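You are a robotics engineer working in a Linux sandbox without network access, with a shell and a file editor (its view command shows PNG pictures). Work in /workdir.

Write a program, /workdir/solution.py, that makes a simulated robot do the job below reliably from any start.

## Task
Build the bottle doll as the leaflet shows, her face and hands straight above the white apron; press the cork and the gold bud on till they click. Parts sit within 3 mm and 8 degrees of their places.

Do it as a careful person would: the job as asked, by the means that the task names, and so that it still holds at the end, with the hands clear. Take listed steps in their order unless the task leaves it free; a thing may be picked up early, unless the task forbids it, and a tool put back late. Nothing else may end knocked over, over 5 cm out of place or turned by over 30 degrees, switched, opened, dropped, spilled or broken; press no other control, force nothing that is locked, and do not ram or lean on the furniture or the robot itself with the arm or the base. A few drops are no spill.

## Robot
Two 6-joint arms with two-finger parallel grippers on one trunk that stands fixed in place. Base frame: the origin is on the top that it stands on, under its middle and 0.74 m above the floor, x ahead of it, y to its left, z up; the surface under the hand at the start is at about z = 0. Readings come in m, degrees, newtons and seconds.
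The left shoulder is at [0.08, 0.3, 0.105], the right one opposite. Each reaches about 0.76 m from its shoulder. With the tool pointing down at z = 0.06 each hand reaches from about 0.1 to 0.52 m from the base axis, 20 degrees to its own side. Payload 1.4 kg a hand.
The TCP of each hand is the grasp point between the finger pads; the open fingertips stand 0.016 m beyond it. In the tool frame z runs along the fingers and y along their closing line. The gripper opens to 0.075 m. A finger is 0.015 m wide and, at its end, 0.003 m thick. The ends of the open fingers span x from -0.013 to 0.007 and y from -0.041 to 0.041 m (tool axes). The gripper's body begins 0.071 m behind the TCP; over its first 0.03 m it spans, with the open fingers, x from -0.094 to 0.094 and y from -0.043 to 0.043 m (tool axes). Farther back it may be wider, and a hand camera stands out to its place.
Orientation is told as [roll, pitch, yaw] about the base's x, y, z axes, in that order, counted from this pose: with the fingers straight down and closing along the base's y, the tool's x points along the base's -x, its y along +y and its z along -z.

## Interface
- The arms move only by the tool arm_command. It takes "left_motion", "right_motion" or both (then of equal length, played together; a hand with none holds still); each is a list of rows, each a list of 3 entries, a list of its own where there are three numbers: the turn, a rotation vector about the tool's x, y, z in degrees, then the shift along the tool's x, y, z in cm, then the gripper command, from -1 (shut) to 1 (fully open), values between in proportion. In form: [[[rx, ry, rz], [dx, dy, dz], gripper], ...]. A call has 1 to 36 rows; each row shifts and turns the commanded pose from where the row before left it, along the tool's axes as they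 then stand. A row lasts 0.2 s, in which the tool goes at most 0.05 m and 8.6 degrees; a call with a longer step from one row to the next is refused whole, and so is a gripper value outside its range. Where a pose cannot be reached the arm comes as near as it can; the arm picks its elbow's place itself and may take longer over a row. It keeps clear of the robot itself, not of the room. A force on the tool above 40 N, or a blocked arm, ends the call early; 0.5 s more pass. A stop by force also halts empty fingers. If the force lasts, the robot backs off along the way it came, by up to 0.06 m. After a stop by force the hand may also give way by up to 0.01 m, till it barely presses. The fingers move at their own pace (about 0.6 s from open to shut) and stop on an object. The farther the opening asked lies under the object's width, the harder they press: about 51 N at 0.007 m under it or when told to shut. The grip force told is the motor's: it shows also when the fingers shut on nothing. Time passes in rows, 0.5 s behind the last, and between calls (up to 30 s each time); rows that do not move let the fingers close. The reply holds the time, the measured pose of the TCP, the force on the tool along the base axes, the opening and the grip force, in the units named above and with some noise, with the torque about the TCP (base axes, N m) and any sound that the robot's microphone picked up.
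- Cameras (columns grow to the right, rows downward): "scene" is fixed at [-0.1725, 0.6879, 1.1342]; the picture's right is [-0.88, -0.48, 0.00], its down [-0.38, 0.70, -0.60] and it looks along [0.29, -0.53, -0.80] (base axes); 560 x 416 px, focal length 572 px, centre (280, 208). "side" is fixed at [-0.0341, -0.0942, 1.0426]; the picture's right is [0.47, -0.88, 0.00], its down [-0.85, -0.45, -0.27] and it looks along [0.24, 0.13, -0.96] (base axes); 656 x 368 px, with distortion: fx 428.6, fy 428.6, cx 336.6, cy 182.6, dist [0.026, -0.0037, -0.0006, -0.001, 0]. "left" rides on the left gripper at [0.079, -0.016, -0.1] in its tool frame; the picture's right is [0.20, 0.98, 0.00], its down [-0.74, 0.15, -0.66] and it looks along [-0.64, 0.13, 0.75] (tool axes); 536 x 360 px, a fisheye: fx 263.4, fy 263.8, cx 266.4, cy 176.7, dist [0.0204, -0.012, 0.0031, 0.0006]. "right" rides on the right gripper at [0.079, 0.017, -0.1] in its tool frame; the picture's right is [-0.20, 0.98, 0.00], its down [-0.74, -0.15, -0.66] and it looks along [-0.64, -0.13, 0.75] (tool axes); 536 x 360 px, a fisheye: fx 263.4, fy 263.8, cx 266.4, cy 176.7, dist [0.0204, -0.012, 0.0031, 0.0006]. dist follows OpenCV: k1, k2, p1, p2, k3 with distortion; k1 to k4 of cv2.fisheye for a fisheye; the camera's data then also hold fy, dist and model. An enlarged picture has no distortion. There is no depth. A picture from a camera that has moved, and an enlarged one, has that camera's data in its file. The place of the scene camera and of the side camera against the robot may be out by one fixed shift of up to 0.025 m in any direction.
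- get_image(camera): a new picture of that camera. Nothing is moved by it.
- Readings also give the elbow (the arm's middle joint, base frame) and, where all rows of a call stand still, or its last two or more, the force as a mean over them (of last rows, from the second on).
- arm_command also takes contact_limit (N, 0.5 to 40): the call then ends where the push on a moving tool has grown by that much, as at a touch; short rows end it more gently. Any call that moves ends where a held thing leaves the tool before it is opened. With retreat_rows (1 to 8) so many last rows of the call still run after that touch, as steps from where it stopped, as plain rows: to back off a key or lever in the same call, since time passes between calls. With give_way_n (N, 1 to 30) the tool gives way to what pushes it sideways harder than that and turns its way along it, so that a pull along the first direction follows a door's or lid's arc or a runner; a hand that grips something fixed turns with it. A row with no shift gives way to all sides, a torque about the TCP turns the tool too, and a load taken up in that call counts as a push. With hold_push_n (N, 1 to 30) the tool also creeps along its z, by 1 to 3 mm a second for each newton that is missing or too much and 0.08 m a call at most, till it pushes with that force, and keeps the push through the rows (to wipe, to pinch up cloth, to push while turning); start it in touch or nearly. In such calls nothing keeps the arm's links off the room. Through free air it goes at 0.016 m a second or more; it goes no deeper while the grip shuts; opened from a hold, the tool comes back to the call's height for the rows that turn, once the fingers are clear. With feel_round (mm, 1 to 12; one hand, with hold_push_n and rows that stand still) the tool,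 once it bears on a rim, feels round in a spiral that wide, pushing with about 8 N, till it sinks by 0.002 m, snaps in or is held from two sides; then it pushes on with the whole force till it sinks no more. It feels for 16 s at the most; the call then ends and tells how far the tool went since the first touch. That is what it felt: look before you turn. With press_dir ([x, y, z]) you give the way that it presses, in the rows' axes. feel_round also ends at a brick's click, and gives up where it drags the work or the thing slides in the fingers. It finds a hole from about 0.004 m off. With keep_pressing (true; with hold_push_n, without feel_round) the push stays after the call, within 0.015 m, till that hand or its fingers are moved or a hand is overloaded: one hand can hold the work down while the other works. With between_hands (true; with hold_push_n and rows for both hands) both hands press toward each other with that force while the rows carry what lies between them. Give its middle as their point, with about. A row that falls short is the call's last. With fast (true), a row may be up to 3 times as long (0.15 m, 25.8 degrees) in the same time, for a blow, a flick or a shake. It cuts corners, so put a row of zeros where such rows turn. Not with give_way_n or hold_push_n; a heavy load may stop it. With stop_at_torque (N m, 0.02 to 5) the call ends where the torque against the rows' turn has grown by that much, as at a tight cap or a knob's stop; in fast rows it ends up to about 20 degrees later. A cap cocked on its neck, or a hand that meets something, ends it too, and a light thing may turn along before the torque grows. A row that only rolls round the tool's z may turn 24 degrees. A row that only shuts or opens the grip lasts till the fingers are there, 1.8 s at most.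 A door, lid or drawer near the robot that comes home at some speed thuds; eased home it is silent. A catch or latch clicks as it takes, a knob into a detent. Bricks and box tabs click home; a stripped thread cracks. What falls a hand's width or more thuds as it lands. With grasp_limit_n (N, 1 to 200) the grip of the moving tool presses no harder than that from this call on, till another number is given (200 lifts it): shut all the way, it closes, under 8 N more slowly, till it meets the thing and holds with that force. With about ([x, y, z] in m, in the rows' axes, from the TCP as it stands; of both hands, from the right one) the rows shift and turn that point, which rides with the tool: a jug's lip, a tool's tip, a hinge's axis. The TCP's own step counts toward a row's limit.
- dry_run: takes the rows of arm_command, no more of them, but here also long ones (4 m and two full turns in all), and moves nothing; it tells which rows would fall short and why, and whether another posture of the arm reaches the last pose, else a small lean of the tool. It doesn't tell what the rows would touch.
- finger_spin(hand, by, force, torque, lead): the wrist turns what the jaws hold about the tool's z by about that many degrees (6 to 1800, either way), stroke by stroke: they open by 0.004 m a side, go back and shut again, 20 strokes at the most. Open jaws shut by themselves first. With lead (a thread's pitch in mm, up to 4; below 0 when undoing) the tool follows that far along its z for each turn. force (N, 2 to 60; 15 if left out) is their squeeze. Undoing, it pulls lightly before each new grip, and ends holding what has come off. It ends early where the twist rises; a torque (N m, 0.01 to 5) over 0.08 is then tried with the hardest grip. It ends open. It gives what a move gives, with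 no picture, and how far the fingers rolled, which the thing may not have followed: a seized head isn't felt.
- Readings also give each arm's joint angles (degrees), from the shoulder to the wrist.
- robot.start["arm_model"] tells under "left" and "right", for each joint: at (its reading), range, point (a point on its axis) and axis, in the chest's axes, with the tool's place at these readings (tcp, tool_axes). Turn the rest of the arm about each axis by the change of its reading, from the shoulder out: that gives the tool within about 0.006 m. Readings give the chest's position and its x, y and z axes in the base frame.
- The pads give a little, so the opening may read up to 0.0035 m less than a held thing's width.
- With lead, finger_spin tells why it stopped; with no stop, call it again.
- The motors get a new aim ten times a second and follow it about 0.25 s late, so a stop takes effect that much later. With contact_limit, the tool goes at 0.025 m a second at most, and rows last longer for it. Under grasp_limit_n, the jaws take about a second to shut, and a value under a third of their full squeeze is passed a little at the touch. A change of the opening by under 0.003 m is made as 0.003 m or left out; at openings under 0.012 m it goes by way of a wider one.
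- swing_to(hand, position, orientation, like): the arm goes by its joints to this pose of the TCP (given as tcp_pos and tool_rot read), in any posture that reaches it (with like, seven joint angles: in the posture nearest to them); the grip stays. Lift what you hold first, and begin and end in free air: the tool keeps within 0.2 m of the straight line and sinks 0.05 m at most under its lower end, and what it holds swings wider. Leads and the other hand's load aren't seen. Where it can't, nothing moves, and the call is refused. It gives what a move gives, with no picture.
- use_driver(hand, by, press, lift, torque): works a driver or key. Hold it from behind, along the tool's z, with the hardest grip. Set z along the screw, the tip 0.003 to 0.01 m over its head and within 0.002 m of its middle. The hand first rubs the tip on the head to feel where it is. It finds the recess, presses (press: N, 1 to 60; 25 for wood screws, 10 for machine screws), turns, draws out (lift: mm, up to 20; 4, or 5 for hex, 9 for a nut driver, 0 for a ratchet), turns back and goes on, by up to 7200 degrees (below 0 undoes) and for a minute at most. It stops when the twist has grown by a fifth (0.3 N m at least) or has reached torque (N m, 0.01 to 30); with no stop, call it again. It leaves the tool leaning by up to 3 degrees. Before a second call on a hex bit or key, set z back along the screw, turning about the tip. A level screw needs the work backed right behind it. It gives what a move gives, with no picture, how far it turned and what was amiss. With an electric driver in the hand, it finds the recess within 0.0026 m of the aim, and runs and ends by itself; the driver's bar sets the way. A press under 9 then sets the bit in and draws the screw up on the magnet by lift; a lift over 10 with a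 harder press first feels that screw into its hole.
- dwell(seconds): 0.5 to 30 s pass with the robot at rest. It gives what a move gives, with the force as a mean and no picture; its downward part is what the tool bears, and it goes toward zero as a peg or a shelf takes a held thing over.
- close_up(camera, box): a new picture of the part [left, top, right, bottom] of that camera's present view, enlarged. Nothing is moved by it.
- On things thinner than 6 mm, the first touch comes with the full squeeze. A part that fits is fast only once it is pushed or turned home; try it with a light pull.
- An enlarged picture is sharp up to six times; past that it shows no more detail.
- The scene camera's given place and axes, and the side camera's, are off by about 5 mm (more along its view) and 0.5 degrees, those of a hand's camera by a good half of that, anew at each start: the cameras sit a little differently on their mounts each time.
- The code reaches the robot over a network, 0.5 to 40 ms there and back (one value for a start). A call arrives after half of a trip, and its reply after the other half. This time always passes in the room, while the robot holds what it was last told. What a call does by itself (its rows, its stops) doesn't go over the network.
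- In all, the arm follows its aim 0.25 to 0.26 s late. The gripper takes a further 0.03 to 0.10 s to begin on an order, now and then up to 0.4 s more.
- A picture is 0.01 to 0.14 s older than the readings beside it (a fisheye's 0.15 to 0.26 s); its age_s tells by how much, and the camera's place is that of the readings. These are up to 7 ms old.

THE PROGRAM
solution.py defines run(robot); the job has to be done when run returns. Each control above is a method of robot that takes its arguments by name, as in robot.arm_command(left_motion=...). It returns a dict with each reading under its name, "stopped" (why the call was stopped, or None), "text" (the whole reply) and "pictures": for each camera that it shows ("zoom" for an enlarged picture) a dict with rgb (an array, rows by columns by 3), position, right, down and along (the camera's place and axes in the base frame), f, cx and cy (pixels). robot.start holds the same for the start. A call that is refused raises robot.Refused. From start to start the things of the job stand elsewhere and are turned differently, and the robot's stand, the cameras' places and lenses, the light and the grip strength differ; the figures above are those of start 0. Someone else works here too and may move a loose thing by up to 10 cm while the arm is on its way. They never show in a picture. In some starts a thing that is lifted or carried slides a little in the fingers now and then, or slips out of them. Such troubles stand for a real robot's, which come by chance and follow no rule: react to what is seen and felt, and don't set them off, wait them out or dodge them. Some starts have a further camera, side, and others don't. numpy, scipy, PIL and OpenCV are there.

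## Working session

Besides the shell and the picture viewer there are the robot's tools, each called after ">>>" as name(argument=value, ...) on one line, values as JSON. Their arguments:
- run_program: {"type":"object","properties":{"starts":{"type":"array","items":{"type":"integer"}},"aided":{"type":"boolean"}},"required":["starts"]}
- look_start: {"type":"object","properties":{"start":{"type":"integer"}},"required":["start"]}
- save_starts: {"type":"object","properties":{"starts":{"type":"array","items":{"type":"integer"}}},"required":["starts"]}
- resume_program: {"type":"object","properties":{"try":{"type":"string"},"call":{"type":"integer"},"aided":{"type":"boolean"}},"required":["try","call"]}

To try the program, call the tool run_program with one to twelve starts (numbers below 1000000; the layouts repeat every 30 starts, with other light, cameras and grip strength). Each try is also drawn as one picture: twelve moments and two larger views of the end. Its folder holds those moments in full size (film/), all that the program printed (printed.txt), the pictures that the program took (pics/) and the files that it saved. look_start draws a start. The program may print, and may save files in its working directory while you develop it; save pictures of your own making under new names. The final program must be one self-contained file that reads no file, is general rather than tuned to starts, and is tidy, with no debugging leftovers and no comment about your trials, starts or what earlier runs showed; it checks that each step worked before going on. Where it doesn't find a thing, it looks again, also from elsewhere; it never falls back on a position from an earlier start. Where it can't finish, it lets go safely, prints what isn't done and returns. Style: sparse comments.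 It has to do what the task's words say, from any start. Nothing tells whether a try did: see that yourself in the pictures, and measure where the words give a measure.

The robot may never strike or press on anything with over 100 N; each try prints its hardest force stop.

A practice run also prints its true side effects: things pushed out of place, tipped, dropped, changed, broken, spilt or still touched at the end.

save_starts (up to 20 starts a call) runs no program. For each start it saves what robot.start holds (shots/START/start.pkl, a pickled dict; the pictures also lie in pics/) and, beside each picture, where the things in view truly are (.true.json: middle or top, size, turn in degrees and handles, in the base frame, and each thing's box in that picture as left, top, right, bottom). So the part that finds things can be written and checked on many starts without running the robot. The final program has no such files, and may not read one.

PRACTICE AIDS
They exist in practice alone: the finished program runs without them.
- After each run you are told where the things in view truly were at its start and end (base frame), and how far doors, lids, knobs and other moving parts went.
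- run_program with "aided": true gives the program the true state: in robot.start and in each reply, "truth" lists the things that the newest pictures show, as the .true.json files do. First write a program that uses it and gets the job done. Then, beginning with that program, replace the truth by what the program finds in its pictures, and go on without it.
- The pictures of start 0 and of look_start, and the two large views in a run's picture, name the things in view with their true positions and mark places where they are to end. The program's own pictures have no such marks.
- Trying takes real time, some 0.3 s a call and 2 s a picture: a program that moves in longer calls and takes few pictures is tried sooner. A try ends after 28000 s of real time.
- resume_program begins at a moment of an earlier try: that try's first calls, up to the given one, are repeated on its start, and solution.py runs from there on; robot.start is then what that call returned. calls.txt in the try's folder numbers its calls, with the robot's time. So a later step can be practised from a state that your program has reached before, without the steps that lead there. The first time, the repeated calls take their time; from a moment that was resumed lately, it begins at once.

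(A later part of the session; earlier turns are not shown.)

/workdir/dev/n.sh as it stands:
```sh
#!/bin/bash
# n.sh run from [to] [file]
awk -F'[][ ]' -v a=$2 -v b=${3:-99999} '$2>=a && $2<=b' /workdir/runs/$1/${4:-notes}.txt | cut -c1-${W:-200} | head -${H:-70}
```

```bash
cd /workdir && cat src/h_plan.py
```

```text
# ---------------------------------------------------------------- planning

HOVER, STAND_OFF, LIFT = 16.0, 48.0, 32.0
FRONT = -140 * DEG


@lru_cache(maxsize=None)
def grips_on(part):
    """Tool poses in the part's frame, with a cost for gripping near the edge of the pads."""
    seats = [(7 - m, 16 - m, m) for m in (10, 8, 6.5, 5.2, 4.2, 3.3)] + [(-0.5, 16 - m, m) for m in (7, 5.5, 4.4)]
    seats = np.array([s for s in seats if s[2] > (4 if part.holds[0] > 8 else 0) and s[2] > (7.5 if part.holds[0] > 22 else 0)])
    slants = np.array([0, 28, -28, 50, -50] if "black" in part.paints else [0]) * DEG
    turn, slant, lean, height, k = grid(spaced(0, 345, 15) * DEG, slants, spaced(-180, 172.5, 7.5) * DEG, part.holds, range(len(seats)))
    if "green" in part.paints:
        turn = np.where(np.sin(turn) >= 0, 1, -1) * np.pi / 2 + wrap(2 * turn + np.pi) / 4.5
    R = rotz(turn) @ rot(np.outer(slant, EX)) @ tool_rot(0, lean)
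    x, z, margin = seats[k].T
    G = pose(R, np.outer(height, EZ) - x[:, None] * R[..., 0] - z[:, None] * R[..., 2])
    return G, 4 / margin + 0.3 * np.abs(slant) + 0.004 * (height - part.holds[0])


def own_room(part, G, gap):
    """For each grip, how far the hand keeps off the part itself with the fingers that far apart."""
    X = apply(inv(G), part.shape.points)
    i, j = np.nonzero((np.abs(X[..., 1]) > gap / 2 - 4) | (X[..., 2] < -50))
    room = np.full(len(G), 4.0)
    np.minimum.at(room, i, hand_shape(round(gap)).distance(X[i, j]))
    return room


def outward(side, point):
    return bearing(point - foot_of(side))


def backed(T, distances):
    return shifted(T, -np.multiply.outer(distances, T[:3, 2]))


def cheapest(cost, most):
    order = np.argsort(cost, axis=None)[:most]
    return order[np.isfinite(cost.ravel()[order])]


class Planner:
    def __init__(self, scene):
        self.scene, self.shunned = scene, []

    def shun(self, side, T):
        self.shunned.append((side, T))

    def dislike(self, side, T):
        """A cost for hand poses like those in which something has gone wrong."""
        return sum(3 * np.exp((np.sum(T[..., :3, :3] * S[:3, :3], (-1, -2)) - 3) / 0.2 - (norm((T - S)[..., :3, 3]) / 120) ** 2)
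                   for hand, S in self.shunned if hand == side)

    def reachable(self, side, T):
        return (self.scene.slack(side, self.scene.joints_for(side, T)) > 2 * DEG).all()

    def posture_cost(self, side, T):
        q = self.scene.joints_for(side, T)
        slack = self.scene.slack(side, q)
        return np.where(slack > 3 * DEG, 4 * DEG / np.maximum(slack, 0.01) + 0.12 * (q[..., 4] ** 2 + q[..., 5] ** 2), np.inf)

    def pressing_cost(self, side, T):
        """A cost for how far the soft joints have to be bent to press down from there."""
        q = self.scene.joints_for(side, T)
        asked = pushing(q, side, -24 * EZ)
        return np.where(slack_of(asked) > 3 * DEG, 4 * DEG / np.maximum(slack_of(asked), 0.01) + 5 * np.abs(asked - q).max(-1), np.inf)

    def view(self, side, point, distance, rise, azimuth=None, skip=(), avoid=(), gap=0):
        """A hand pose whose camera sees the point from about that distance, elevation and compass direction."""
        scene = self.scene
        turn, lean, bank, across = grid(spaced(-135, 135, 15), spaced(-40, 100, 7), [-25, 0, 25], [-0.4, 0, 0.4])
        R, mount = tool_rot(outward(side, point) + turn * DEG, lean * DEG, bank * DEG), scene.local[side + " camera"]
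        rays = np.einsum("nij,nj->ni", R @ mount[:3, :3], unit(np.c_[across, -0.27 + 0 * across, 1 + 0 * across]))
        T = pose(R, point - distance * rays - R @ mount[:3, 3])
        cost = self.posture_cost(side, T) + 3 * np.abs(np.arcsin(-rays[:, 2]) - rise) + 0.6 * np.abs(across)
        cost += 0.25 * norm(scene.joints_for(side, T) - scene.joints(side)) + self.dislike(side, T)
        if azimuth is not None:
            cost += 1.5 * np.abs(wrap(bearing(rays)[:, None] - np.atleast_1d(azimuth))).min(1)
        lowest = (apply(T, hand_shape(round(gap)).V)[..., 2]).min(1)
        cost[(lowest < max(scene.floor + 22, 62)) | (T[:, 0, 3] > (470 if scene.floor else 560))] = np.inf
        balls = np.vstack([scene.thing_balls(side), *[scene.arm_balls(other(side), H) for H in avoid]])
        covers = scene.covers(side, pose(), skip, False) + [(hand_shape(round(scene.gap[other(side)])), H) for H in avoid[:1]]
        probes = point + np.array([[0, 0, 0], [8, 0, 4], [-8, 0, 4], [0, 8, 4], [0, -8, 4]])
        probes[:, 2] = np.maximum(probes[:, 2], scene.support(probes) + 2)
        for chunk in np.array_split(cheapest(cost, 900), 30):
            for i in chunk[scene.clearance(side, T[chunk], gap, balls) > 20] if len(chunk) else ():
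                eye = (T[i] @ mount)[:3, 3]
                if any(s.blocks(apply(inv(H), [eye])[0], apply(inv(H), probes), 0).any() for s, H in covers):
                    continue
                if not len(avoid) or scene.room_beside(other(side), np.array(avoid), T[i]) > 5:
                    return T[i]
        return None

    def open_grips(self, side, name):
        """The grips on a part as it lies that the arm reaches without touching the ground, with their costs."""
        scene, part = self.scene, self.scene.kit[name]
        G, cost = grips_on(part)
        T = scene.where(name)
        keep = (G[:, :3, 2] @ T[2, :3] < (0.1 if name == "cork" or T[2, 3] > 60 else -0.5)) & (G[:, :3, 0] @ T[2, :3] < 0.75)
        G, cost, H = G[keep], cost[keep], T @ G[keep]
        hand = hand_shape(round(part.width + 8))
        keep = (apply(H, hand.V)[..., 2] - hand.V_padding).min(1) > 1
        G, cost, H = G[keep], cost[keep], H[keep]
        cost = cost + self.posture_cost(side, H) + 0.5 * np.abs(H[:, 2, 1]) + self.dislike(side, H)
        room = np.minimum(*(off_own_foot(side, apply(H, hand.V - back * EZ)) for back in (0, STAND_OFF)))
        keep, cost = np.isfinite(cost) & (room > 1), cost + np.maximum(12 - room, 0) / 12
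        G, cost, H = G[keep], cost[keep], H[keep]
        keep = (scene.above_ground(apply(H, hand.V)) - hand.V_padding).min(1, initial=FAR) > 1
        G, cost = G[keep], cost[keep]
        room = np.max([own_room(part, G, part.width + extra) for extra in (8, 22)], 0)
        keep = (own_room(part, G, part.width + 2.5) > -0.2) & (room > 2)
        return G[keep], (cost + 0.2 * (4 - room))[keep]

    def opening_for(self, side, name, H, held_at=None, extras=(22, 14, 8), least=1.0):
        """How wide the fingers can open around the part with the hand at H, or None if they can't get there."""
        scene, part = self.scene, self.scene.kit[name]
        path = backed(H, np.array([0, 12, 28, STAND_OFF]))
        G = inv(scene.where(name) if held_at is None else held_at) @ path[:1]
        if not self.reachable(side, path):
            return None
        balls = scene.thing_balls(side, [name])
        for extra in extras:
            gap = round(part.width + extra)
            if own_room(part, G, gap)[0] > 1 + least and scene.clearance(side, path, gap, balls, False).min() > least:
                return gap
        return None

    def can_pick(self, side, name, G):
        H = self.scene.where(name) @ G
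        return self.reachable(side, shifted(H, LIFT * EZ)) and self.opening_for(side, name, H) is not None

    def can_put(self, side, name, goal, G, rise):
        scene, H = self.scene, goal @ G
        path = shifted(H, np.outer(np.linspace(0, rise, 6), EZ))
        least = -3 if scene.parent[name] == side else 0.5
        if not self.reachable(side, path) or self.opening_for(side, name, H, goal, (14, 8), least) is None:
            return False
        return scene.clearance(side, path, scene.kit[name].width, scene.thing_balls(side, [name]), False).min() > least

    def best_move(self, side, name, G, cost, goals, rise):
        """The cheapest workable grip and goal; goals and cost have a row for each choice and a column for each grip."""
        H, held = goals @ G, self.scene.holder(name) == side
        cost = cost + np.maximum(*(self.posture_cost(side, shifted(H, h * EZ)) for h in (0, rise)))
        cost = cost + self.dislike(side, H)
        if self.scene.kit[name].clicks and rise != LIFT:
            cost = cost + self.pressing_cost(side, H)
        picks, tries = {}, 0
        for k in cheapest(cost, 4000):
            choice, i = divmod(k, len(G))
            if tries > 150 and i % 5:
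                continue
            if i not in picks:
                picks[i], tries = 3 * (held or self.can_pick(side, name, G[i])), tries + 1
            if picks[i] or held:
                if self.can_put(side, name, goals[choice, i], G[i], rise):
                    return cost[choice, i], G[i], goals[choice, i]
                picks[i], tries = picks[i] - 1, tries + 1
            if tries > 300:
                break
        return None

    def grips(self, side, name):
        if self.scene.parent[name] == side:
            return inv(self.scene.local[name])[None], np.zeros(1)
        return self.open_grips(side, name)

    def onto_doll(self, side, name):
        scene, part = self.scene, self.scene.kit[name]
        G, cost = self.grips(side, name)
        level = np.abs(G[:, 2, 1]) < 0.3
        G, cost = G[level], cost[level]
        seat = scene.spindle(name)[1] @ pose(p=part.seat * EZ)
        heading = outward(side, seat[:3, 3]) - bearing(seat[:3, 0]) - (bearing(G[:, :3, 1]) - np.pi / 2)
        spins = 0 * heading[None] if part.faces else heading + spaced(-60, 60, 15)[:, None] * DEG
        if name in scene.on_doll():
            spins = 0 * heading[None] + (0 if part.faces else bearing(scene.local[name][:3, 0]))
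            return self.best_move(side, name, G, cost, seat @ pose(rotz(spins)), 0)
        return self.best_move(side, name, G, cost, seat @ pose(rotz(spins)), part.entry - part.seat + HOVER)

    def room_at(self, X, skip):
        """How far each spot is from things and from steps in the ground."""
        balls = self.scene.thing_balls(None, skip)
        balls = balls[balls[:, 2] < 100][::2]
        return np.array([(norm(balls[:, :2] - x[:2]) - balls[:, 3]).min() for x in X])

    def work_spot(self):
        """A free spot on the table that both hands reach well."""
        X = np.stack(grid(spaced(240, 480, 10), spaced(-180, 180, 10), [0.0]), -1)
        room, reach = self.room_at(X, ["bottle"]), np.maximum(*(norm((X - foot_of(s))[:, :2]) for s in SIDE))
        cost = np.abs(reach - 390) / 100 + np.maximum(300 - X[:, 0], 0) / 100 + (np.maximum(85 - room, 0) / 40) ** 2
        cost[(self.scene.support(X) > 0) | (room < 36) | (self.scene.above_ground(X + 5 * EZ) < 4)] = np.inf
        return X[cost.argmin()] if np.isfinite(cost.min()) else self.scene.where("bottle")[:3, 3]

    def bottle_move(self, side, spot):
        """Brings the bottle to the spot with its apron as nearly toward the right arm as one grip allows."""
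        G, cost = self.grips(side, "bottle")
        yaws = spaced(-180, 172.5, 7.5) * DEG
        goals = np.repeat(pose(rotz(FRONT + yaws), spot)[:, None], len(G), 1)
        return self.best_move(side, "bottle", G, cost + 2.5 * np.maximum(np.abs(yaws) - 0.1, 0)[:, None], goals, LIFT)

    def turn_spots(self, side, name):
        X = np.stack(grid(spaced(190, 440, 10), spaced(-470, 420, 10), [0.0]), -1)
        reach = norm((X - foot_of(side))[:, :2])
        X, reach = X[(reach > 200) & (reach < 400)], reach[(reach > 200) & (reach < 400)]
        X[:, 2] = self.scene.support(X)
        room = self.room_at(X, [name])
        cost = np.abs(reach - 280) / 150 + (np.maximum(80 - room, 0) / 40) ** 2 + np.maximum(np.abs(X[:, 1]) - 380, 0) / 60
        if "bottle" in self.scene.parent and name != "bottle":
            cost += np.maximum(150 - norm((X - self.scene.where("bottle")[:3, 3])[:, :2]), 0) / 40
        cost[room < self.scene.kit[name].width / 2 + 8] = np.inf
        spots = []
        while len(spots) < 3 and np.isfinite(cost.min()):
            spots.append(X[cost.argmin()])
            cost[norm(X - spots[-1]) < 70] = np.inf
        return spots

    def turn_over(self, side, name):
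        """A grip, and a pose to set the part down in, that bring it nearest to standing the way it is needed."""
        scene, part = self.scene, self.scene.kit[name]
        G, grip_cost = self.grips(side, name)
        keep = np.argsort(grip_cost + np.random.default_rng(0).uniform(0, 0.5, len(G)))[:1500]
        G, grip_cost = G[keep], grip_cost[keep]
        turn, lean, bank = grid(spaced(-120, 120, 15), spaced(-45, 52.5, 7.5), spaced(-40, 40, 8))
        hand, doll = hand_shape(round(part.width + 8)), scene.where("bottle")
        for spot in self.turn_spots(side, name) if len(G) else ():
            away = outward(side, spot)
            R = tool_rot(away + turn * DEG, lean * DEG, bank * DEG)
            low = (R[:, 2] @ hand.V.T - hand.V_padding).min(1)
            arm_cost = self.posture_cost(side, pose(R, spot + 25 * EZ)) + np.where(low < -30, np.inf, 0)
            R, low, arm_cost = (a[np.isfinite(arm_cost)] for a in (R, low, arm_cost))
            tilted = np.einsum("jab,ib->jia", R, G[:, 2, :3])
            tilt = np.arccos(np.clip(np.abs(tilted[..., 2]) if part.flips else tilted[..., 2], -1, 1))
            cost = 2 * tilt + 0.6 * np.clip(tilt - 0.25, 0, 1) * (1 - np.cos(bearing(tilted) - away))
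            if part.faces:
                front = np.einsum("jab,ib->jia", R, G[:, 0, :3])
                wanted = bearing(doll[:3, 0]) + away - outward(side, doll[:3, 3])
                cost += 0.6 * np.maximum(np.abs(wrap(bearing(front) - wanted)) - 0.3, 0)
            ups, which = np.unique(R[:, 2].round(4), axis=0, return_inverse=True)
            bottom = np.array([(H @ ups.T).min(0) for H in apply(inv(G), part.shape.points[:200])]).T[which.ravel()]
            drop = np.maximum(bottom - low[:, None] + 1.3, 0.3)
            cost += np.where(drop < 6, 0.08 * drop, np.inf) + 0.5 * grip_cost + 0.5 * arm_cost[:, None]
            best = np.argsort(cost, 0)[:4]
            columns = np.arange(len(G))
            goals = pose(R[best]) @ inv(G)
            middle = goals[..., :3, :3] @ part.centre + goals[..., :3, 3]
            goals[..., :2, 3] += spot[:2] - middle[..., :2]
            goals[..., 2, 3] += spot[2] + (drop - bottom)[best, columns]
            move = self.best_move(side, name, G, 2 * cost[best, columns], goals, LIFT)
            if move:
                return move
        return None

    def lay_down(self, side, name):
        """Some pose to let a held part go in, close over the ground."""
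        scene = self.scene
        hand, held = hand_shape(round(scene.kit[name].width + 14)), scene.local[name]
        level = swing(scene.where(name)[:3, 2], EZ) @ scene.where(side)[:3, :3]
        for spot in self.turn_spots(side, name):
            for R in (rotz(outward(side, spot) - bearing(level[:, 1]) + np.pi / 2) @ level, tool_rot(outward(side, spot), 0)):
                lowest = apply(pose(R) @ held, scene.shapes[name].points)[:, 2].min()
                H = pose(R, spot - lowest * EZ - apply(pose(R) @ held, [scene.kit[name].centre])[0] * [1, 1, 0])
                if (apply(H, hand.V)[:, 2] - hand.V_padding).min() > spot[2] - 14 and self.reachable(side, H):
                    return H @ held
        raise Setback(f"there is no place for the {name}")
```

```bash
cd /workdir && W=190 H=20 dev/n.sh 019_start171 555 560 fine; cat dev/show.py | head -40; sed -n 1,265p src/f_scene.py | grep -n "def measure" 
```

```text
[557 752s c139]    see p157 r bottle sc 0.53 n 179 pt 0.83 su 1.3 d 2.6 0.3 off[ 0.6 -1.2 -0.1] tilt 0.2/0 dyaw 0.5
[558 752s c140]    see p158 r cork sc 0.46 n 191 pt 0.78 su 1.5 d 1.0 0.3 off[ 1.2 -1.1  0.4] tilt 0.5/0
[559 752s c140]    see p159 r bud sc 0.00 n 0 pt 0.00 su -1.0 UNSEEN d 0.0 0.0 off[ 1.2 -0.5 -0.4] tilt 0.6/0
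[559 752s c140] SETBACK the bud is hidden
# show.py run pic[:name] ... : pictures with the fitted outlines
exec(open('/workdir/dev/lib.py').read())
kit=make_kit();SH={n:p.shape for n,p in kit.items()};SH.update({'left board':BOARD,'right board':BOARD,'leaflet':LEAFLET})
size=int(os.environ.get('S',400));ims=[];r=None
for a in sys.argv[1:]:
    if not a[0].isdigit() or '_' in a: r=Run('runs/'+a);continue
    n=int(a.rstrip('r'));pic=r.pic(n);s=size/pic.size[1];im=cv2.resize(pic.rgb[...,::-1],None,fx=s,fy=s,interpolation=cv2.INTER_AREA)
    y=14
    for m in r.meas:
        if m['pic']==n and m['name'] in SH:
            X=SH[m['name']].outline(inv(m['T'])[:3,3],500)[0]
            if a[-1]!='r':
                for u in (pic.project(apply(m['T'],X))+.5)*s: cv2.circle(im,(int(u[0]),int(u[1])),0,(0,255,0) if m['seen'] else (255,0,255),-1)
            cv2.putText(im,f"{n} {m['side'][0]} {m['name']} {m['score']:.2f} {m['paint']:.2f}",(3,y),0,.45,(0,255,255));y+=15
    ims.append(im[:,max(0,(im.shape[1]-size)//2):][:,:size] if pic.model is None and im.shape[1]<=size+4 else cv2.resize(im,(size,size)))
cols=int(os.environ.get('C',3));ims=[cv2.resize(i,(size,size)) for i in ims];ims+=[ims[0]*0]*(-len(ims)%cols)
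cv2.imwrite('/tmp/a.png',np.vstack([np.hstack(ims[i:i+cols]) for i in range(0,len(ims),cols)]))
221:    def measure(self, pic, name, moved=None):
259:    def measure_fingers(self, pic):
```

```bash
cd /workdir && cat src/f_scene.py | sed -n 130,265p; grep -h "UNSEEN" runs/019_start155/fine.txt | cut -c1-120
```

```text
            shape, T = self.shapes[name], self.where(name)
            if name in self.kit:
                balls.append(balls_at(apply(T, shape.points[:int(60 + 4 * shape.radius)]), 1.0))
            else:
                edges = shape.creases[shape.creases[:, 2] > BOARD_TOP - 1, :3]
                balls.append(balls_at(apply(T, edges), 8 if name == "leaflet" else 0))
            if name == "right board":
                balls.append(balls_at(apply(T, PEGS[:-2]), 3.5))
        return np.vstack(balls)

    def arm_balls(self, side, T=None):
        T = self.where(side) if T is None else T
        gap = self.gap[side] / 2
        hand = [[-1, y, 8, 12] for y in (gap, -gap)] + [[-10, y, -12, 20] for y in (gap, -gap)]
        hand += [[x, y, z, 30] for x, z in ((-18, -42), (-18, -72), (-50, -62), (-80, -72)) for y in (gap + 8, 0, -gap - 8)]
        hand += [[-44, 0, z, 40] for z in (-110, -150, -190)] + [[x, 0, -115, 28] for x in (0, 40, 85)]
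        hand = np.array(hand, float)
        balls = np.vstack([np.c_[apply(T, hand[:, :3]), hand[:, 3]], balls_at(link_points(self.joints_for(side, T), side), 48)])
        return np.vstack([balls + [0, 0, 0, 8], upper_arm(side, T)])

    def clearance(self, side, T, gap, balls, carrying=True, ground=True):
        """For each hand pose, the least distance from the ground and the balls, up to FAR."""
        hand = hand_shape(round(gap))
        corners, links = apply(T, hand.V), link_points(self.joints_for(side, T), side)
        clear = np.minimum(off_own_foot(side, corners), FAR)
        if ground:
            clear = np.minimum.reduce([clear, (self.above_ground(corners) - hand.V_padding).min(-1), self.above_ground(links).min(-1) - 45])
        coarse = np.vstack([balls[balls[:, 3] > 4], balls[balls[:, 3] <= 4][::12]])
        clear = np.minimum(clear, (norm(links[:, :, None] - coarse[:, :3]) - coarse[:, 3]).min((1, 2)) - 48)
        movers = [(hand, T)]
        for name in self.carried(side) if carrying else ():
            held = T @ inv(self.where(side)) @ self.where(name)
            clear = np.minimum(clear, self.above_ground(apply(held, self.shapes[name].points[:80])).min(-1))
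            movers.append((self.shapes[name], held))
        for shape, poses in movers:
            X = apply(inv(poses), balls[:, :3])
            reach = (balls[:, 3] + FAR)[:, None]
            i, j = np.nonzero(((X > shape.V.min(0) - reach) & (X < shape.V.max(0) + reach)).all(-1))
            np.minimum.at(clear, i, shape.distance(X[i, j]) - balls[j, 3])
        return clear

    def room_beside(self, side, poses, other_pose=None):
        """How far a hand at these poses keeps off the other arm."""
        return self.clearance(side, poses, self.gap[side], self.arm_balls(other(side), other_pose), False, False).min()

    def covers(self, side, camera, skip=(), hands=True):
        back = inv(camera)
        covers = [(self.shapes[name], back @ self.where(name)) for name in self.things() if name not in skip]
        if hands:
            covers += [(hand_shape(round(self.gap[s]), s != side), back @ self.where(s)) for s in SIDE]
        return covers

    def sight(self, side, name):
        """A thing's pose in a camera's frame, and how its twist depends on the state."""
        (camera, K), (T, J) = self.trace(side + " camera"), self.trace(name)
        M = inv(camera) @ T
        return M, J - adjoint(inv(M)) @ K

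    def absorb(self, pic, name, shape, fit, gate=np.inf):
        M, J = self.sight(pic.camera, name)
        middle = fit.points[0].mean(0)
        ray = middle - inv(fit.T)[:3, 3]
        size = 1 + np.sqrt(np.mean(np.sum((fit.points[0] - middle) * fit.points[1], 1) ** 2))
        pixel = norm(ray) / pic.f[0]
        doubt = np.diag(spread(0.1 + 0.0003 * norm(ray) + 0.5 * pixel, 0.1 + 8 / shape.radius + 30 * pixel / size) ** 2)
        doubt[:3, :3] += np.outer(ray, ray) * (0.002 + (0.04 + 0.35 * pixel) / size) ** 2
        A = fit.root @ adjoint(pose(p=middle))
        miss = fit.rest - fit.root @ untwist(inv(fit.T) @ M)
        return self.update(fit.root @ J, miss, np.eye(6) + A @ doubt @ A.T, gate)

    def match(self, pic, shape, M, C, covers):
        """The best fit to the picture around pose M with covariance C."""
        X, m = shape.outline(inv(M)[:3, 3], 100)[:2]
        if not len(X):
            return Fit(M)
        J = np.c_[m, np.cross(X, m)]
        wide = 2.5 * np.sqrt(np.percentile(np.einsum("ij,jk,ik->i", J, C, J), 92))
        middle = apply(M, [shape.middle])[0]
        fine = max(0.9, 3 * norm(middle) / pic.f[0])
        first = np.clip(wide, 1.5 * fine, max(0.3 * shape.radius if isinstance(shape, Solid) else 5, 2 * fine))
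        reaches = np.r_[np.geomspace(first, fine, 2 + int(np.log(first / fine) / 0.6)), fine]
        prior = M, np.linalg.inv(np.linalg.cholesky(C))
        starts = [M]
        if wide > 1.5 * first:
            turns = np.arange(6) * np.pi / 3
            sideways = np.c_[np.cos(turns), np.sin(turns), 0 * turns] @ swing(EZ, middle).T
            starts += list(shifted(M, sideways * min(0.6 * wide, 2 * first)))
        if len(starts) > 1:
            M = max((refine(shape, pic, T, reaches[:2], covers, prior, 150) for T in starts), key=lambda f: f.score).T
        return refine(shape, pic, M, reaches, covers, prior)

    def measure(self, pic, name, moved=None):
        """Refines a thing's pose from a picture just taken; tells whether it is seen, None if its place is hidden.

        moved: how far it may have been pushed unnoticed.
        """
        side, (shape, members) = pic.camera, (self.shapes[name], [name]) if moved is None else self.figure(name)
        covers = self.covers(side, self.where(side + " camera"), members)
        M, J = self.sight(side, name)
        A = adjoint(pose(p=shape.middle))
        C = J @ self.P @ J.T + A @ np.diag(spread(0.25, 0.4) ** 2) @ A.T
        fit, loose = self.match(pic, shape, M, C, covers), False
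        if moved is not None:
            second = self.match(pic, shape, M, C + A @ np.diag(moved ** 2) @ A.T, covers)
            change = inv(M) @ second.T
            impossible = name in self.on_doll() and (self.misfit(name)[1] + change[2, 3] < -2 or tilt_of(self.where(name) @ change) > 12 * DEG)
            if second.score > 1.12 * fit.score + 0.02 and not impossible:
                fit, loose = second, True
        if name == "bottle" and fit.score > 0.25 and moved is not None:
            turn, doubt = apron_turn(pic, fit.T, covers)
            if doubt:
                DBG.note("apron", turn / DEG, doubt / DEG)  #D
                self.recast(name, pose(rotz(turn + bearing((inv(M) @ fit.T)[:3, 0]))))
                self.loosen(name, doubt * np.r_[0 * EZ, EZ])
                fit = refine(shape, pic, fit.T @ pose(rotz(turn)), [2, 1, 1], covers)
        paint = paint_score(shape, pic, fit.T, covers) if name in self.kit else 1.2 * fit.score
        seen, self.score = fit.count >= 30 and fit.score > (0.255 if name == "bud" else 0.18) and paint > 0.42, fit.score
        surprise = -1  #D
        if seen:
            if loose:
                self.loosen(name, moved, shape.middle)
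            surprise = self.absorb(pic, name, shape, fit, 9)
            if surprise > 9 and moved is not None:
                self.loosen(name, moved, shape.middle)
                surprise = self.absorb(pic, name, shape, fit, 9)
            seen = surprise <= 9
        DBG.measured(self, pic, name, M, fit, paint, loose, surprise, seen)  #D
        return seen if fit.count >= 30 else None

    def measure_fingers(self, pic):
        side = pic.camera
        M, J = self.sight(side, side)
        shape = hand_shape(round(self.gap[side]), False)
        fit = self.match(pic, shape, M, J @ self.P @ J.T + np.diag(spread(0.3, 0.1) ** 2), ())
        DBG.measured(self, pic, "fingers", M, fit, 1, False, -1, fit.score > 0.25)  #D
        return fit.score > 0.25 and self.absorb(pic, side, shape, fit, 6) <= 6
[418 607s c113]    see p116 r large pot sc 0.31 n 520 pt 0.67 su -2.0 UNSEEN d 0.0 0.0 off[ 0.2 -1.3  0.1] tilt 0.0/0
[512 729s c132]    see p142 r small pot sc 0.34 n 18 pt 0.00 su -1.0 UNSEEN d 0.1 0.2 off[ 1.2 -0.2 -0.8] tilt 0.3/0
[573 805s c147]    see p163 r bud sc 0.00 n 0 pt 0.00 su -1.0 UNSEEN d 0.0 0.0 off[ 0.6  0.5 -0.6] tilt 0.4/0
[587 821s c155]    see p173 r cork sc 0.00 n 0 pt 0.00 su -1.0 UNSEEN d 0.0 0.0 off[ 0.7 -0.2  0.1] tilt 0.4/0
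[592 825s c157]    see p177 r bud sc 0.00 n 0 pt 0.00 su -1.0 UNSEEN d 0.0 0.0 off[ 0.4  0.4 -0.5] tilt 0.3/0
```

```bash
cd /workdir && C=3 S=400 python3 dev/show.py 019_start171 157 158 159 160 161 162
```

```text
(no output)
```

View /tmp/a.png

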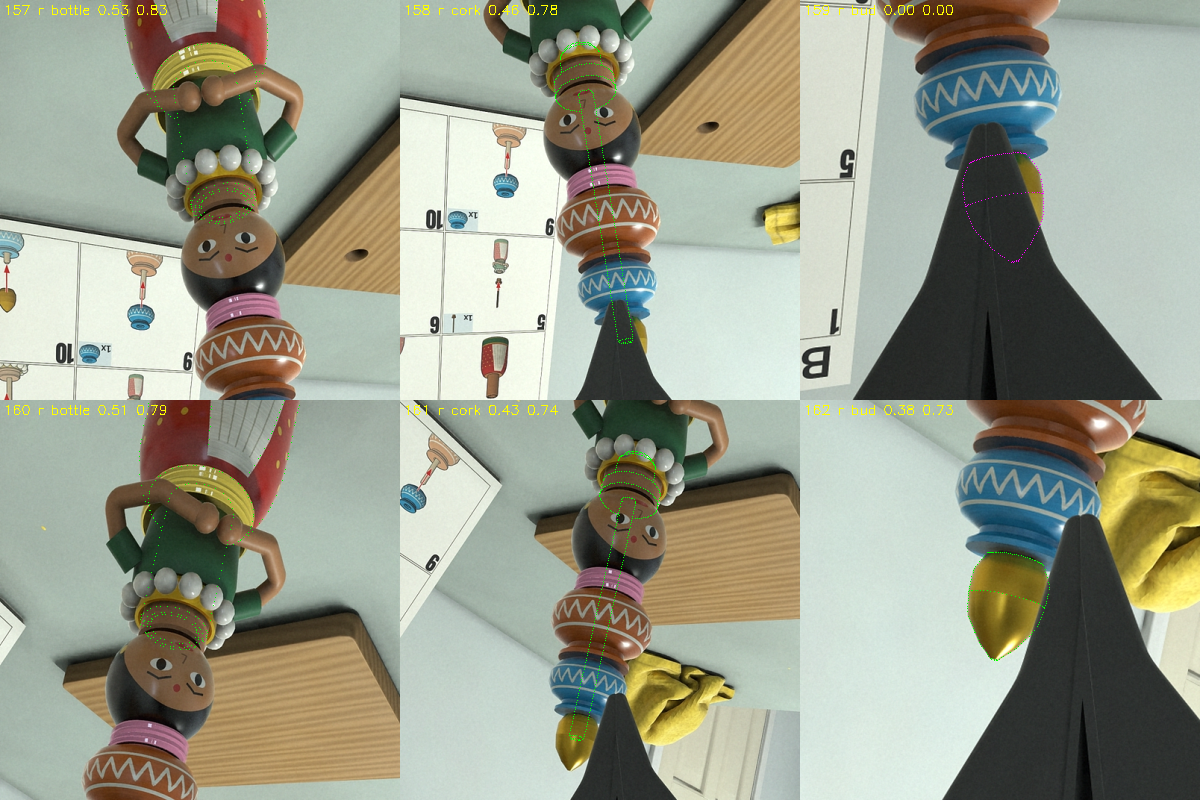

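```bash
cd /workdir && W=190 H=20 dev/n.sh 019_start171 389 404 fine; echo; W=190 H=40 dev/n.sh 019_start169 360 392 fine; echo;  W=190 H=40 dev/n.sh 019_start169 360 410
```

```text
[389 544s c103]    see p108 r pad sc 0.56 n 201 pt 0.85 su 0.8 d 0.5 0.6 off[ 1.7 -1.1 -0.6] tilt 0.3/1
[389 544s c103] sits pad [0.7 0.4 0.5 0. ] off[ 1.7 -1.1 -0.6] tilt 0.3/1 | off[ 1.4 -1.1  0. ] tilt 0.2/0 dyaw -0.3
[389 544s c103] DONE pad
[389 544s c104] plan large pot right 0.82
[392 551s c104]    see p109 r large pot sc 0.52 n 334 pt 0.83 su 0.9 d 1.6 0.3 off[-2.  -1.2  1.5] tilt 30.7/31
[394 554s c104]    see p110 r large pot sc 0.54 n 304 pt 0.79 su 0.6 d 0.3 0.1 off[-1.9 -1.2  1.5] tilt 30.7/31
[395 556s c104] grasp large pot right open 49 off[-1.9 -1.2  1.5] tilt 30.7/31 miss [  0.4   0.5 -10.5] lag [ 2.4 -3.9 -8.6] lean 17
[396 558s c104] SETBACK the fingers don't get round the large pot
[396 558s c105] plan large pot right 1.55
[398 561s c105]    see p111 r large pot sc 0.46 n 336 pt 0.77 su 1.2 d 1.6 0.7 off[-2.2 -0.8  1.8] tilt 30.9/31
[400 563s c105]    see p112 r large pot sc 0.41 n 305 pt 0.71 su 1.1 d 0.5 0.4 off[-2.2 -0.8  1.7] tilt 30.9/31
[401 565s c105] grasp large pot right open 49 off[-2.2 -0.8  1.7] tilt 30.9/31 miss [-0.6 -0.4 -0.2] lag [-0.  -3.7  2.5] lean 24
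[402 566s c105] gap 40.6

[360 548s c109]    see p102 r pad sc 0.56 n 109 pt 0.94 su 1.8 d 3.4 1.3 off[ 4.2  0.2 -1.5] tilt 0.8/7
[360 548s c109]    see p102 r cork sc 0.71 n 132 pt 0.87 su 2.6 d 0.9 0.4 off[0.6 0.6 0.1] tilt 0.6/0
[360 548s c109]    see p102 r head sc 0.48 n 121 pt 0.83 su 1.4 d 2.5 0.8 off[ 0.1 -0.7 -0.6] tilt 0.8/0 dyaw -0.0
[361 548s c109]    see p103 l pad sc 0.57 n 61 pt 0.96 su 3.3 d 3.2 4.8 off[ 1.7 -1.5 -0.5] tilt 3.4/7
[361 548s c109]    see p103 l cork sc 0.72 n 127 pt 0.88 su 2.1 d 1.1 0.3 off[0.7 0.9 0.1] tilt 0.6/0
[361 548s c109]    see p103 l head sc 0.50 n 121 pt 0.94 su 1.1 d 0.7 0.4 off[ 0.3 -0.4 -0.6] tilt 0.8/0 dyaw -0.1
[365 552s c110]    see p104 r pad sc 0.60 n 100 pt 0.91 LOOSE su 2.2 d 6.5 5.2 off[ 5.1 -1.3 -1.8] tilt 5.1/3
[365 552s c110]    see p104 r cork sc 0.72 n 133 pt 0.86 su 1.8 d 0.4 0.2 off[0.7 1.  0.1] tilt 0.5/0
[365 552s c110]    see p104 r head sc 0.45 n 120 pt 0.85 su 1.4 d 1.6 0.6 off[ 0.2 -0.3 -0.5] tilt 0.8/0 dyaw -0.1
[366 552s c110]    see p105 l pad sc 0.50 n 76 pt 0.92 su 3.5 d 3.5 7.3 off[ 2.5 -4.  -0.7] tilt 0.2/3
[366 552s c110]    see p105 l cork sc 0.68 n 127 pt 0.86 su 2.4 d 0.7 0.2 off[0.7 1.  0.1] tilt 0.5/0
[366 552s c110]    see p105 l head sc 0.49 n 122 pt 0.95 su 0.9 d 0.6 0.4 off[ 0.2 -0.4 -0.5] tilt 0.8/0 dyaw -0.1
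[372 558s c110] aligned pad watched True [ -0.5   0.5 242. ] lag [ 0.1 -0.   1.4] off[ 3.  -3.3 -1.1] tilt 0.6/3 | off[ 1.5  1.4 -0.1] tilt 0.2/0 dyaw 0.3
[373 559s c110] lower 239.0 0.5 [1.2 0.6] lag [0.3 1.3 1. ] [0.5, 0.1, 0.4] 26.599999999999998
[374 560s c110] lower 236.0 3.3 [-1.   0.5] lag [-0.4  0.8 -2.2] [0.7, 1.3, 1.5] 26.599999999999998
[375 562s c110] lower 233.0 6.3 [-2.6  0.2] lag [-1.6 -1.3 -8.4] [0.6, -0.5, 2.7] 26.599999999999998
[376 562s c111]    see p106 r pad sc 0.50 n 105 pt 0.94 LOOSE su 1.8 d 5.0 5.0 off[ 4.5 -0.4 -1.5] tilt 3.4/4
[376 562s c111] SETBACK the pad sticks
[380 567s c111]    see p107 l cork sc 0.56 n 310 pt 0.87 su 0.7 d 0.8 0.3 off[1.3 1.3 0.1] tilt 0.5/1
[383 572s c112]    see p108 r pad sc 0.59 n 108 pt 0.95 su 1.8 d 2.2 0.6 off[ 3.1 -2.5 -1.9] tilt 0.8/7
[383 572s c112]    see p108 r cork sc 0.74 n 131 pt 0.90 su 1.6 d 0.5 0.3 off[1.3 1.4 0.1] tilt 0.6/1
[383 572s c112]    see p108 r head sc 0.43 n 140 pt 0.87 su 1.2 d 2.3 0.4 off[ 0.4 -0.1 -0.5] tilt 0.8/1 dyaw -0.2
[384 572s c112]    see p109 l pad sc 0.57 n 51 pt 0.89 su 3.4 d 4.1 4.8 off[ 0.2 -2.  -0.4] tilt 3.1/7
[384 572s c112]    see p109 l cork sc 0.73 n 127 pt 0.87 su 1.7 d 1.1 0.1 off[1.5 1.7 0.1] tilt 0.6/1
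[384 572s c112]    see p109 l head sc 0.56 n 166 pt 0.91 su 0.9 d 1.5 0.6 off[ 0.9  0.3 -0.5] tilt 0.8/1 dyaw 0.0
[387 575s c113]    see p110 r pad sc 0.58 n 99 pt 0.95 LOOSE su 1.7 d 5.3 4.2 off[ 3.1 -1.3 -1.4] tilt 4.6/4
[387 575s c113]    see p110 r cork sc 0.72 n 133 pt 0.88 su 2.3 d 0.8 0.4 off[1.6 1.7 0.1] tilt 0.7/1
[387 575s c113]    see p110 r head sc 0.47 n 144 pt 0.91 su 1.6 d 2.2 0.7 off[ 0.8  0.3 -0.5] tilt 0.8/1 dyaw -0.1
[388 575s c113]    see p111 l pad sc 0.49 n 57 pt 0.89 su 2.8 d 2.9 5.6 off[ 0.4 -0.9 -0.6] tilt 0.9/4
[388 575s c113]    see p111 l cork sc 0.69 n 127 pt 0.85 su 2.1 d 0.8 0.1 off[1.5 1.8 0.1] tilt 0.7/1
[388 575s c113]    see p111 l head sc 0.56 n 166 pt 0.91 su 1.0 d 1.5 0.5 off[ 0.9  0.4 -0.4] tilt 0.8/1 dyaw 0.0

[372 558s c110] aligned pad watched True [ -0.5   0.5 242. ] lag [ 0.1 -0.   1.4] off[ 3.  -3.3 -1.1] tilt 0.6/3 | off[ 1.5  1.4 -0.1] tilt 0.2/0 dyaw 0.3
[376 562s c111] SETBACK the pad sticks
[394 581s c113] aligned pad watched True [  0.6   1.5 241.1] lag [-0.5  1.9  1.4] off[ 1.1 -0.7 -1. ] tilt 0.7/2 | off[ 2.1  2.1 -0.1] tilt 0.2/0 dyaw 0.4
[407 599s c114] seated pad [ 0.8  0.9  0.6 -0. ] False off[ 3.8 -1.  -1.2] tilt 0.5/4 | off[ 2.2  1.1 -0.1] tilt 0.2/1 dyaw 0.4
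```

```bash
cd /workdir && cat src/g_arm.py; sed -n 318,360p src/j_job.py
```

```text
# ---------------------------------------------------------------- moving

FIRM, GENTLE = 200, 5


class Setback(Exception):
    """A step didn't go as planned; the job takes stock and tries again."""


class GiveUp(Exception):
    """The job can't be finished."""


def shortened(way, free):
    """The stops after the first that are left when every stop that can be skipped is skipped."""
    if len(way) == 1:
        return []
    last = next(i for i in range(len(way) - 1, 0, -1) if i == 1 or free(way[0], way[i]))
    return [way[last]] + shortened(way[last:], free)


def row_steps(poses):
    """Twists that lead through the poses, none longer than a row may be."""
    for A, B in zip(poses, poses[1:]):
        whole = untwist(inv(A) @ B)
        way = blend(A, B, np.linspace(0, 1, 2 + int(max(norm(whole[:3]) / 49, norm(whole[3:]) / (8.5 * DEG)))))
        yield from untwist(inv(way[:-1]) @ way[1:])


class Arm:
    """One arm. Poses given to it are true ones; aim is the reading that it is sent to while it exerts force."""

    def __init__(self, robot, scene, side):
        self.robot, self.scene, self.side = robot, scene, side
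        self.aim = self.told = scene.read[side]
        self.opening, self.squeeze, self.force, self.adrift = 75.0, FIRM, np.zeros(3), False
        self.gain, self.clicked, self.sag, self.blocked = np.ones(3, np.float32), False, 0.0, []

    @property
    def T(self):
        return self.scene.where(self.side)

    def reading_for(self, T):
        return forward(self.scene.joints_for(self.side, T), self.side)

    def commands(self, aims, forces):
        return forward(pushing(inverse(aims, self.side), self.side, forces), self.side)

    def send(self, aims, rest=0, force=None, **options):
        before, self.force = self.force, self.force if force is None else force
        told = self.commands(np.array(aims), np.linspace(before, self.force, len(aims) + 1)[1:])
        told = np.array([self.told, *told, *[told[-1]] * rest])
        rows = [[(d[3:] / DEG).tolist(), (d[:3] / 10).tolist(), self.opening / 37.5 - 1] for d in row_steps(told)]
        for first in range(0, len(rows), 36):
            try:
                reply = self.robot.arm_command(**{self.side + "_motion": rows[first:first + 36]}, **options)
            except self.robot.Refused as refusal:
                self.start_afresh(True)
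                raise Setback(f"a move was refused: {refusal}")
            self.scene.note(reply)
            self.clicked |= any(sound in str(reply.get("heard")) for sound in ("click", "snap"))
            trouble = reply["stopped"] or next((key for key in reply if "out of reach" in key or "leant" in key), None)
            if trouble:
                self.start_afresh(True)
                raise Setback(f"the {self.side} arm stopped: {trouble}")
        self.aim, self.told = aims[-1], told[-1]

    def start_afresh(self, adrift):
        """Takes the arm to be told to stay where it is; if adrift, that is taken up again in free air."""
        self.aim, self.adrift = self.scene.read[self.side], adrift
        self.force = self.force * (not adrift)
        self.told = self.commands(self.aim, self.force)

    def exert(self, newtons):
        """Has the tool pull up, or push down, with that force where it is."""
        if newtons != self.force[2]:
            self.send([self.aim] * int(1 + abs(newtons - self.force[2]) / 3), 1, newtons * EZ)

    def bear_down(self, newtons):
        """Pushes straight down from where the tool has got to."""
        self.send([self.scene.read[self.side]] * 2, 2, -newtons * EZ)

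    def can_bear(self, newtons):
        q = self.scene.joints(self.side)
        asked = pushing(q, self.side, -newtons * EZ)
        return slack_of(asked) > 0 and np.abs(asked - q).max() < 22 * DEG

    def follow(self, dense, speed, rest):
        """Runs along closely spaced aims, easing in and out."""
        steps = untwist(inv(dense[:-1]) @ dense[1:])
        effort = np.r_[0, np.cumsum(np.maximum(norm(steps[:, :3]) / speed, norm(steps[:, 3:]) / (7.5 * DEG)) + 1e-9)]
        count = int(effort[-1]) + 1 + 2 * (effort[-1] > 1.5)
        pace = np.minimum(1, np.minimum(np.arange(1, count + 1), np.arange(count, 0, -1)) / 2.5)
        pace = pace if pace.sum() >= effort[-1] else np.ones(count)
        at = np.interp(np.cumsum(pace) / pace.sum() * effort[-1], effort, np.arange(len(dense)))
        i = np.minimum(at.astype(int), len(steps) - 1)
        self.send(dense[i] @ twist(steps[i] * (at - i)[:, None]), rest)

    def glide(self, T, speed=14, rest=1):
        self.follow(blend(self.aim, self.reading_for(T), np.linspace(0, 1, 12)), speed, rest)

    def nudge(self, T, speed=5, gain=1.0):
        """Moves the aim by as much as the hand is off T, so that friction and sag drop out."""
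        lag = untwist(inv(self.scene.read[self.side]) @ self.aim)
        lag = lag / np.maximum(np.repeat(norm(lag.reshape(2, 3)), 3) / spread(8, 1.2), 1)
        step = gain * untwist(inv(self.scene.read[self.side]) @ self.reading_for(T))
        aim = self.scene.read[self.side] @ twist(step) @ twist(lag)
        self.follow(blend(self.aim, aim, np.linspace(0, 1, 4)), speed, 1)
        if abs((self.T - T)[2, 3]) < 1.2:
            self.sag = np.clip(self.lag()[2], 0, 7)

    def lag(self):
        return (self.aim - self.scene.read[self.side])[:3, 3]

    def settle(self, T, tolerance, point=(0, 0, 0)):
        """Nudges till a point of the tool is within the tolerance (sideways, in height) of its place."""
        for _ in range(5):
            off = (apply(T, [point]) - apply(self.T, [point]))[0]
            near = norm(off[:2]) < tolerance[0] and abs(off[2]) < tolerance[1]
            if near and norm(untwist(inv(self.T) @ T)[3:]) < 0.9 * DEG or norm(self.lag()) > 7:
                break
            self.nudge(T, 3, 0.85)

    def relax(self):
        """Stops pushing on what the hand touches."""
        self.exert(0)
        self.follow(blend(self.aim, shifted(self.scene.read[self.side], self.sag * EZ), np.linspace(0, 1, 4)), 5, 1)

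    def grip(self, opening, squeeze=FIRM):
        opening, options = float(np.clip(opening, 0, 75)), {"grasp_limit_n": squeeze} if squeeze != self.squeeze else {}
        if opening != self.opening or options:
            self.opening, self.squeeze = opening, squeeze
            self.send([self.aim], 2, **options)

    def route(self, goal):
        """Joint-space waypoints to the goal that keep clear of everything, or None."""
        scene, side = self.scene, self.side
        balls = np.vstack([scene.thing_balls(side), scene.arm_balls(other(side))])
        start, end = scene.joints(side), scene.joints_for(side, goal)
        ends = np.array([self.T, goal])
        tight = scene.clearance(side, ends, scene.gap[side], balls)

        def free(a, b):
            q = a + np.outer(np.linspace(0, 1, 4 + int(np.abs(b - a).max() / (1.8 * DEG))), b - a)
            T = scene.truly(side, q)
            away = norm(T[:, None, :3, 3] - ends[:, :3, 3])
            needed = np.minimum(14, (tight - 2 + 0.12 * away).min(1))
            if any(norm(q - posture).min() < 9 * DEG for posture in self.blocked):
                return False
            return (scene.clearance(side, T, scene.gap[side], balls) >= needed).all()

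        if free(start, end):
            return [end]
        rng, trees = np.random.default_rng(0), ([[start]], [[end]])
        for k in range(120):
            tree, facing = trees[k % 2], trees[1 - k % 2]
            path = tree[-1 if rng.random() < 0.5 else rng.integers(len(tree))]
            q = path[-1] + rng.normal(0, 14 * DEG, (60, 6)) * rng.uniform(0.2, 1.2, (60, 1))
            q = q[scene.slack(side, q) > 4 * DEG]
            T = scene.truly(side, q)
            merit = scene.clearance(side, T, scene.gap[side], balls) + 0.12 * np.minimum(T[:, 2, 3], 300)
            merit -= 14 * norm(q - facing[0][0]) + 10 * norm(q - path[-1])
            step = next((q[i] for i in np.argsort(-merit)[:3] if free(path[-1], q[i])), None)
            if step is not None:
                tree.append(path + [step])
                for rest in (facing[0], facing[-1], min(facing, key=lambda branch: norm(branch[-1] - step))):
                    if free(step, rest[-1]):
                        return shortened((tree[-1] + rest[::-1])[::-1 if k % 2 else 1], free)
        return None

    def travel(self, way):
        for q in way:
            start = inverse(self.aim, self.side)
            dense = forward(start + np.outer(np.linspace(0, 1, 60), q - start), self.side)
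            try:
                self.follow(dense, 30 if self.scene.carried(self.side) else 40, int(q is way[-1]))
            except Setback:
                now = self.scene.joints(self.side)
                self.blocked = self.blocked[-2:] + [now + 10 * DEG * unit(q - now)] * bool(norm(q - now) > 20 * DEG)
                raise
        self.sag = 0.0
        if self.adrift:
            self.start_afresh(False)

    def picture(self, points=None, margin=0.0):
        """A new picture from this hand: the whole view, or enlarged around the points."""
        if points is None:
            data = self.robot.get_image(camera=self.side)["pictures"][self.side]
        else:
            whole = Picture(self.robot.start["pictures"][self.side], self.side)
            X = apply(inv(self.scene.where(self.side + " camera")), points)
            uv, pad = whole.project(X), (margin * whole.f[0] / norm(X))[:, None]
            low, high = (uv - pad).min(0), (uv + pad).max(0)
            half = int(np.clip((high - low).max() / 2, 45, whole.size.min() / 2 - 1))
            u, v = np.clip((low + high) / 2, half, whole.size - half).astype(int).tolist()
            data = self.robot.close_up(camera=self.side, box=[u - half, v - half, u + half, v + half])["pictures"]["zoom"]
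        pic = Picture(data, self.side)
        pic.gain, pic.reply = self.gain, self.scene.reply
        pic.number = DBG.npic  #D
        return pic
    def line_up(self, side, name):
        """Measures the held part against the neck or stem under it."""
        scene, part = self.scene, self.scene.kit[name]
        spindle, frame = scene.spindle(name)
        top = min(part.entry, NECK_TOP if spindle == "bottle" else STEM_TOP)
        points = np.vstack([apply(scene.where(name), part.shape.points[:60]), apply(frame, [top * EZ, (top - 55) * EZ])])
        points = points[points[:, 2] < top + 85]
        sure = []
        for viewer in [side] + self.watchers(side):
            pic = self.arms[viewer].picture(points, 16)
            if viewer == side:
                held = scene.measure(pic, name, SLID)
            else:
                for depth in (1.8, 5):
                    scene.doubt_depth(side, name, depth)
                    if held := scene.measure(pic, name):
                        break
            below = [scene.measure(pic, thing) for thing in dict.fromkeys([spindle, *scene.on_doll()[-1:]])]
            sure.append((held, any(below)))
        if not sure[0][0]:
            self.recognise(side, name)
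        if not np.any(sure, 0)[1]:
            scene.loosen("bottle", 1.5 * NUDGED)
            raise Setback(f"the {spindle} isn't seen under the {name}")

    def guide(self, name, goal):
        """A function that gives the hand's pose for the held part at a height on its neck or stem."""
        scene = self.scene
        turn = rotz(bearing((inv(scene.spindle(name)[1]) @ goal)[:3, 0]))
        return lambda height: scene.spindle(name)[1] @ pose(turn, height * EZ) @ inv(scene.local[name])

    def thread(self, side, name, goal):
        scene, arm, part, hand_at = self.scene, self.arms[side], self.scene.kit[name], self.guide(name, goal)

        def sweep():
            return [hand_at(h) for h in np.linspace(part.entry + HOVER, part.seat, 4)] + [backed(hand_at(part.seat), STAND_OFF)]

        for _ in range(2):
            self.watch(side, name, sweep())
            self.go(side, hand_at(part.entry + HOVER), 0 if self.watchers(side) else STAND_OFF)
            if self.watchers(side):
                break
        for height in (6, 2):
```

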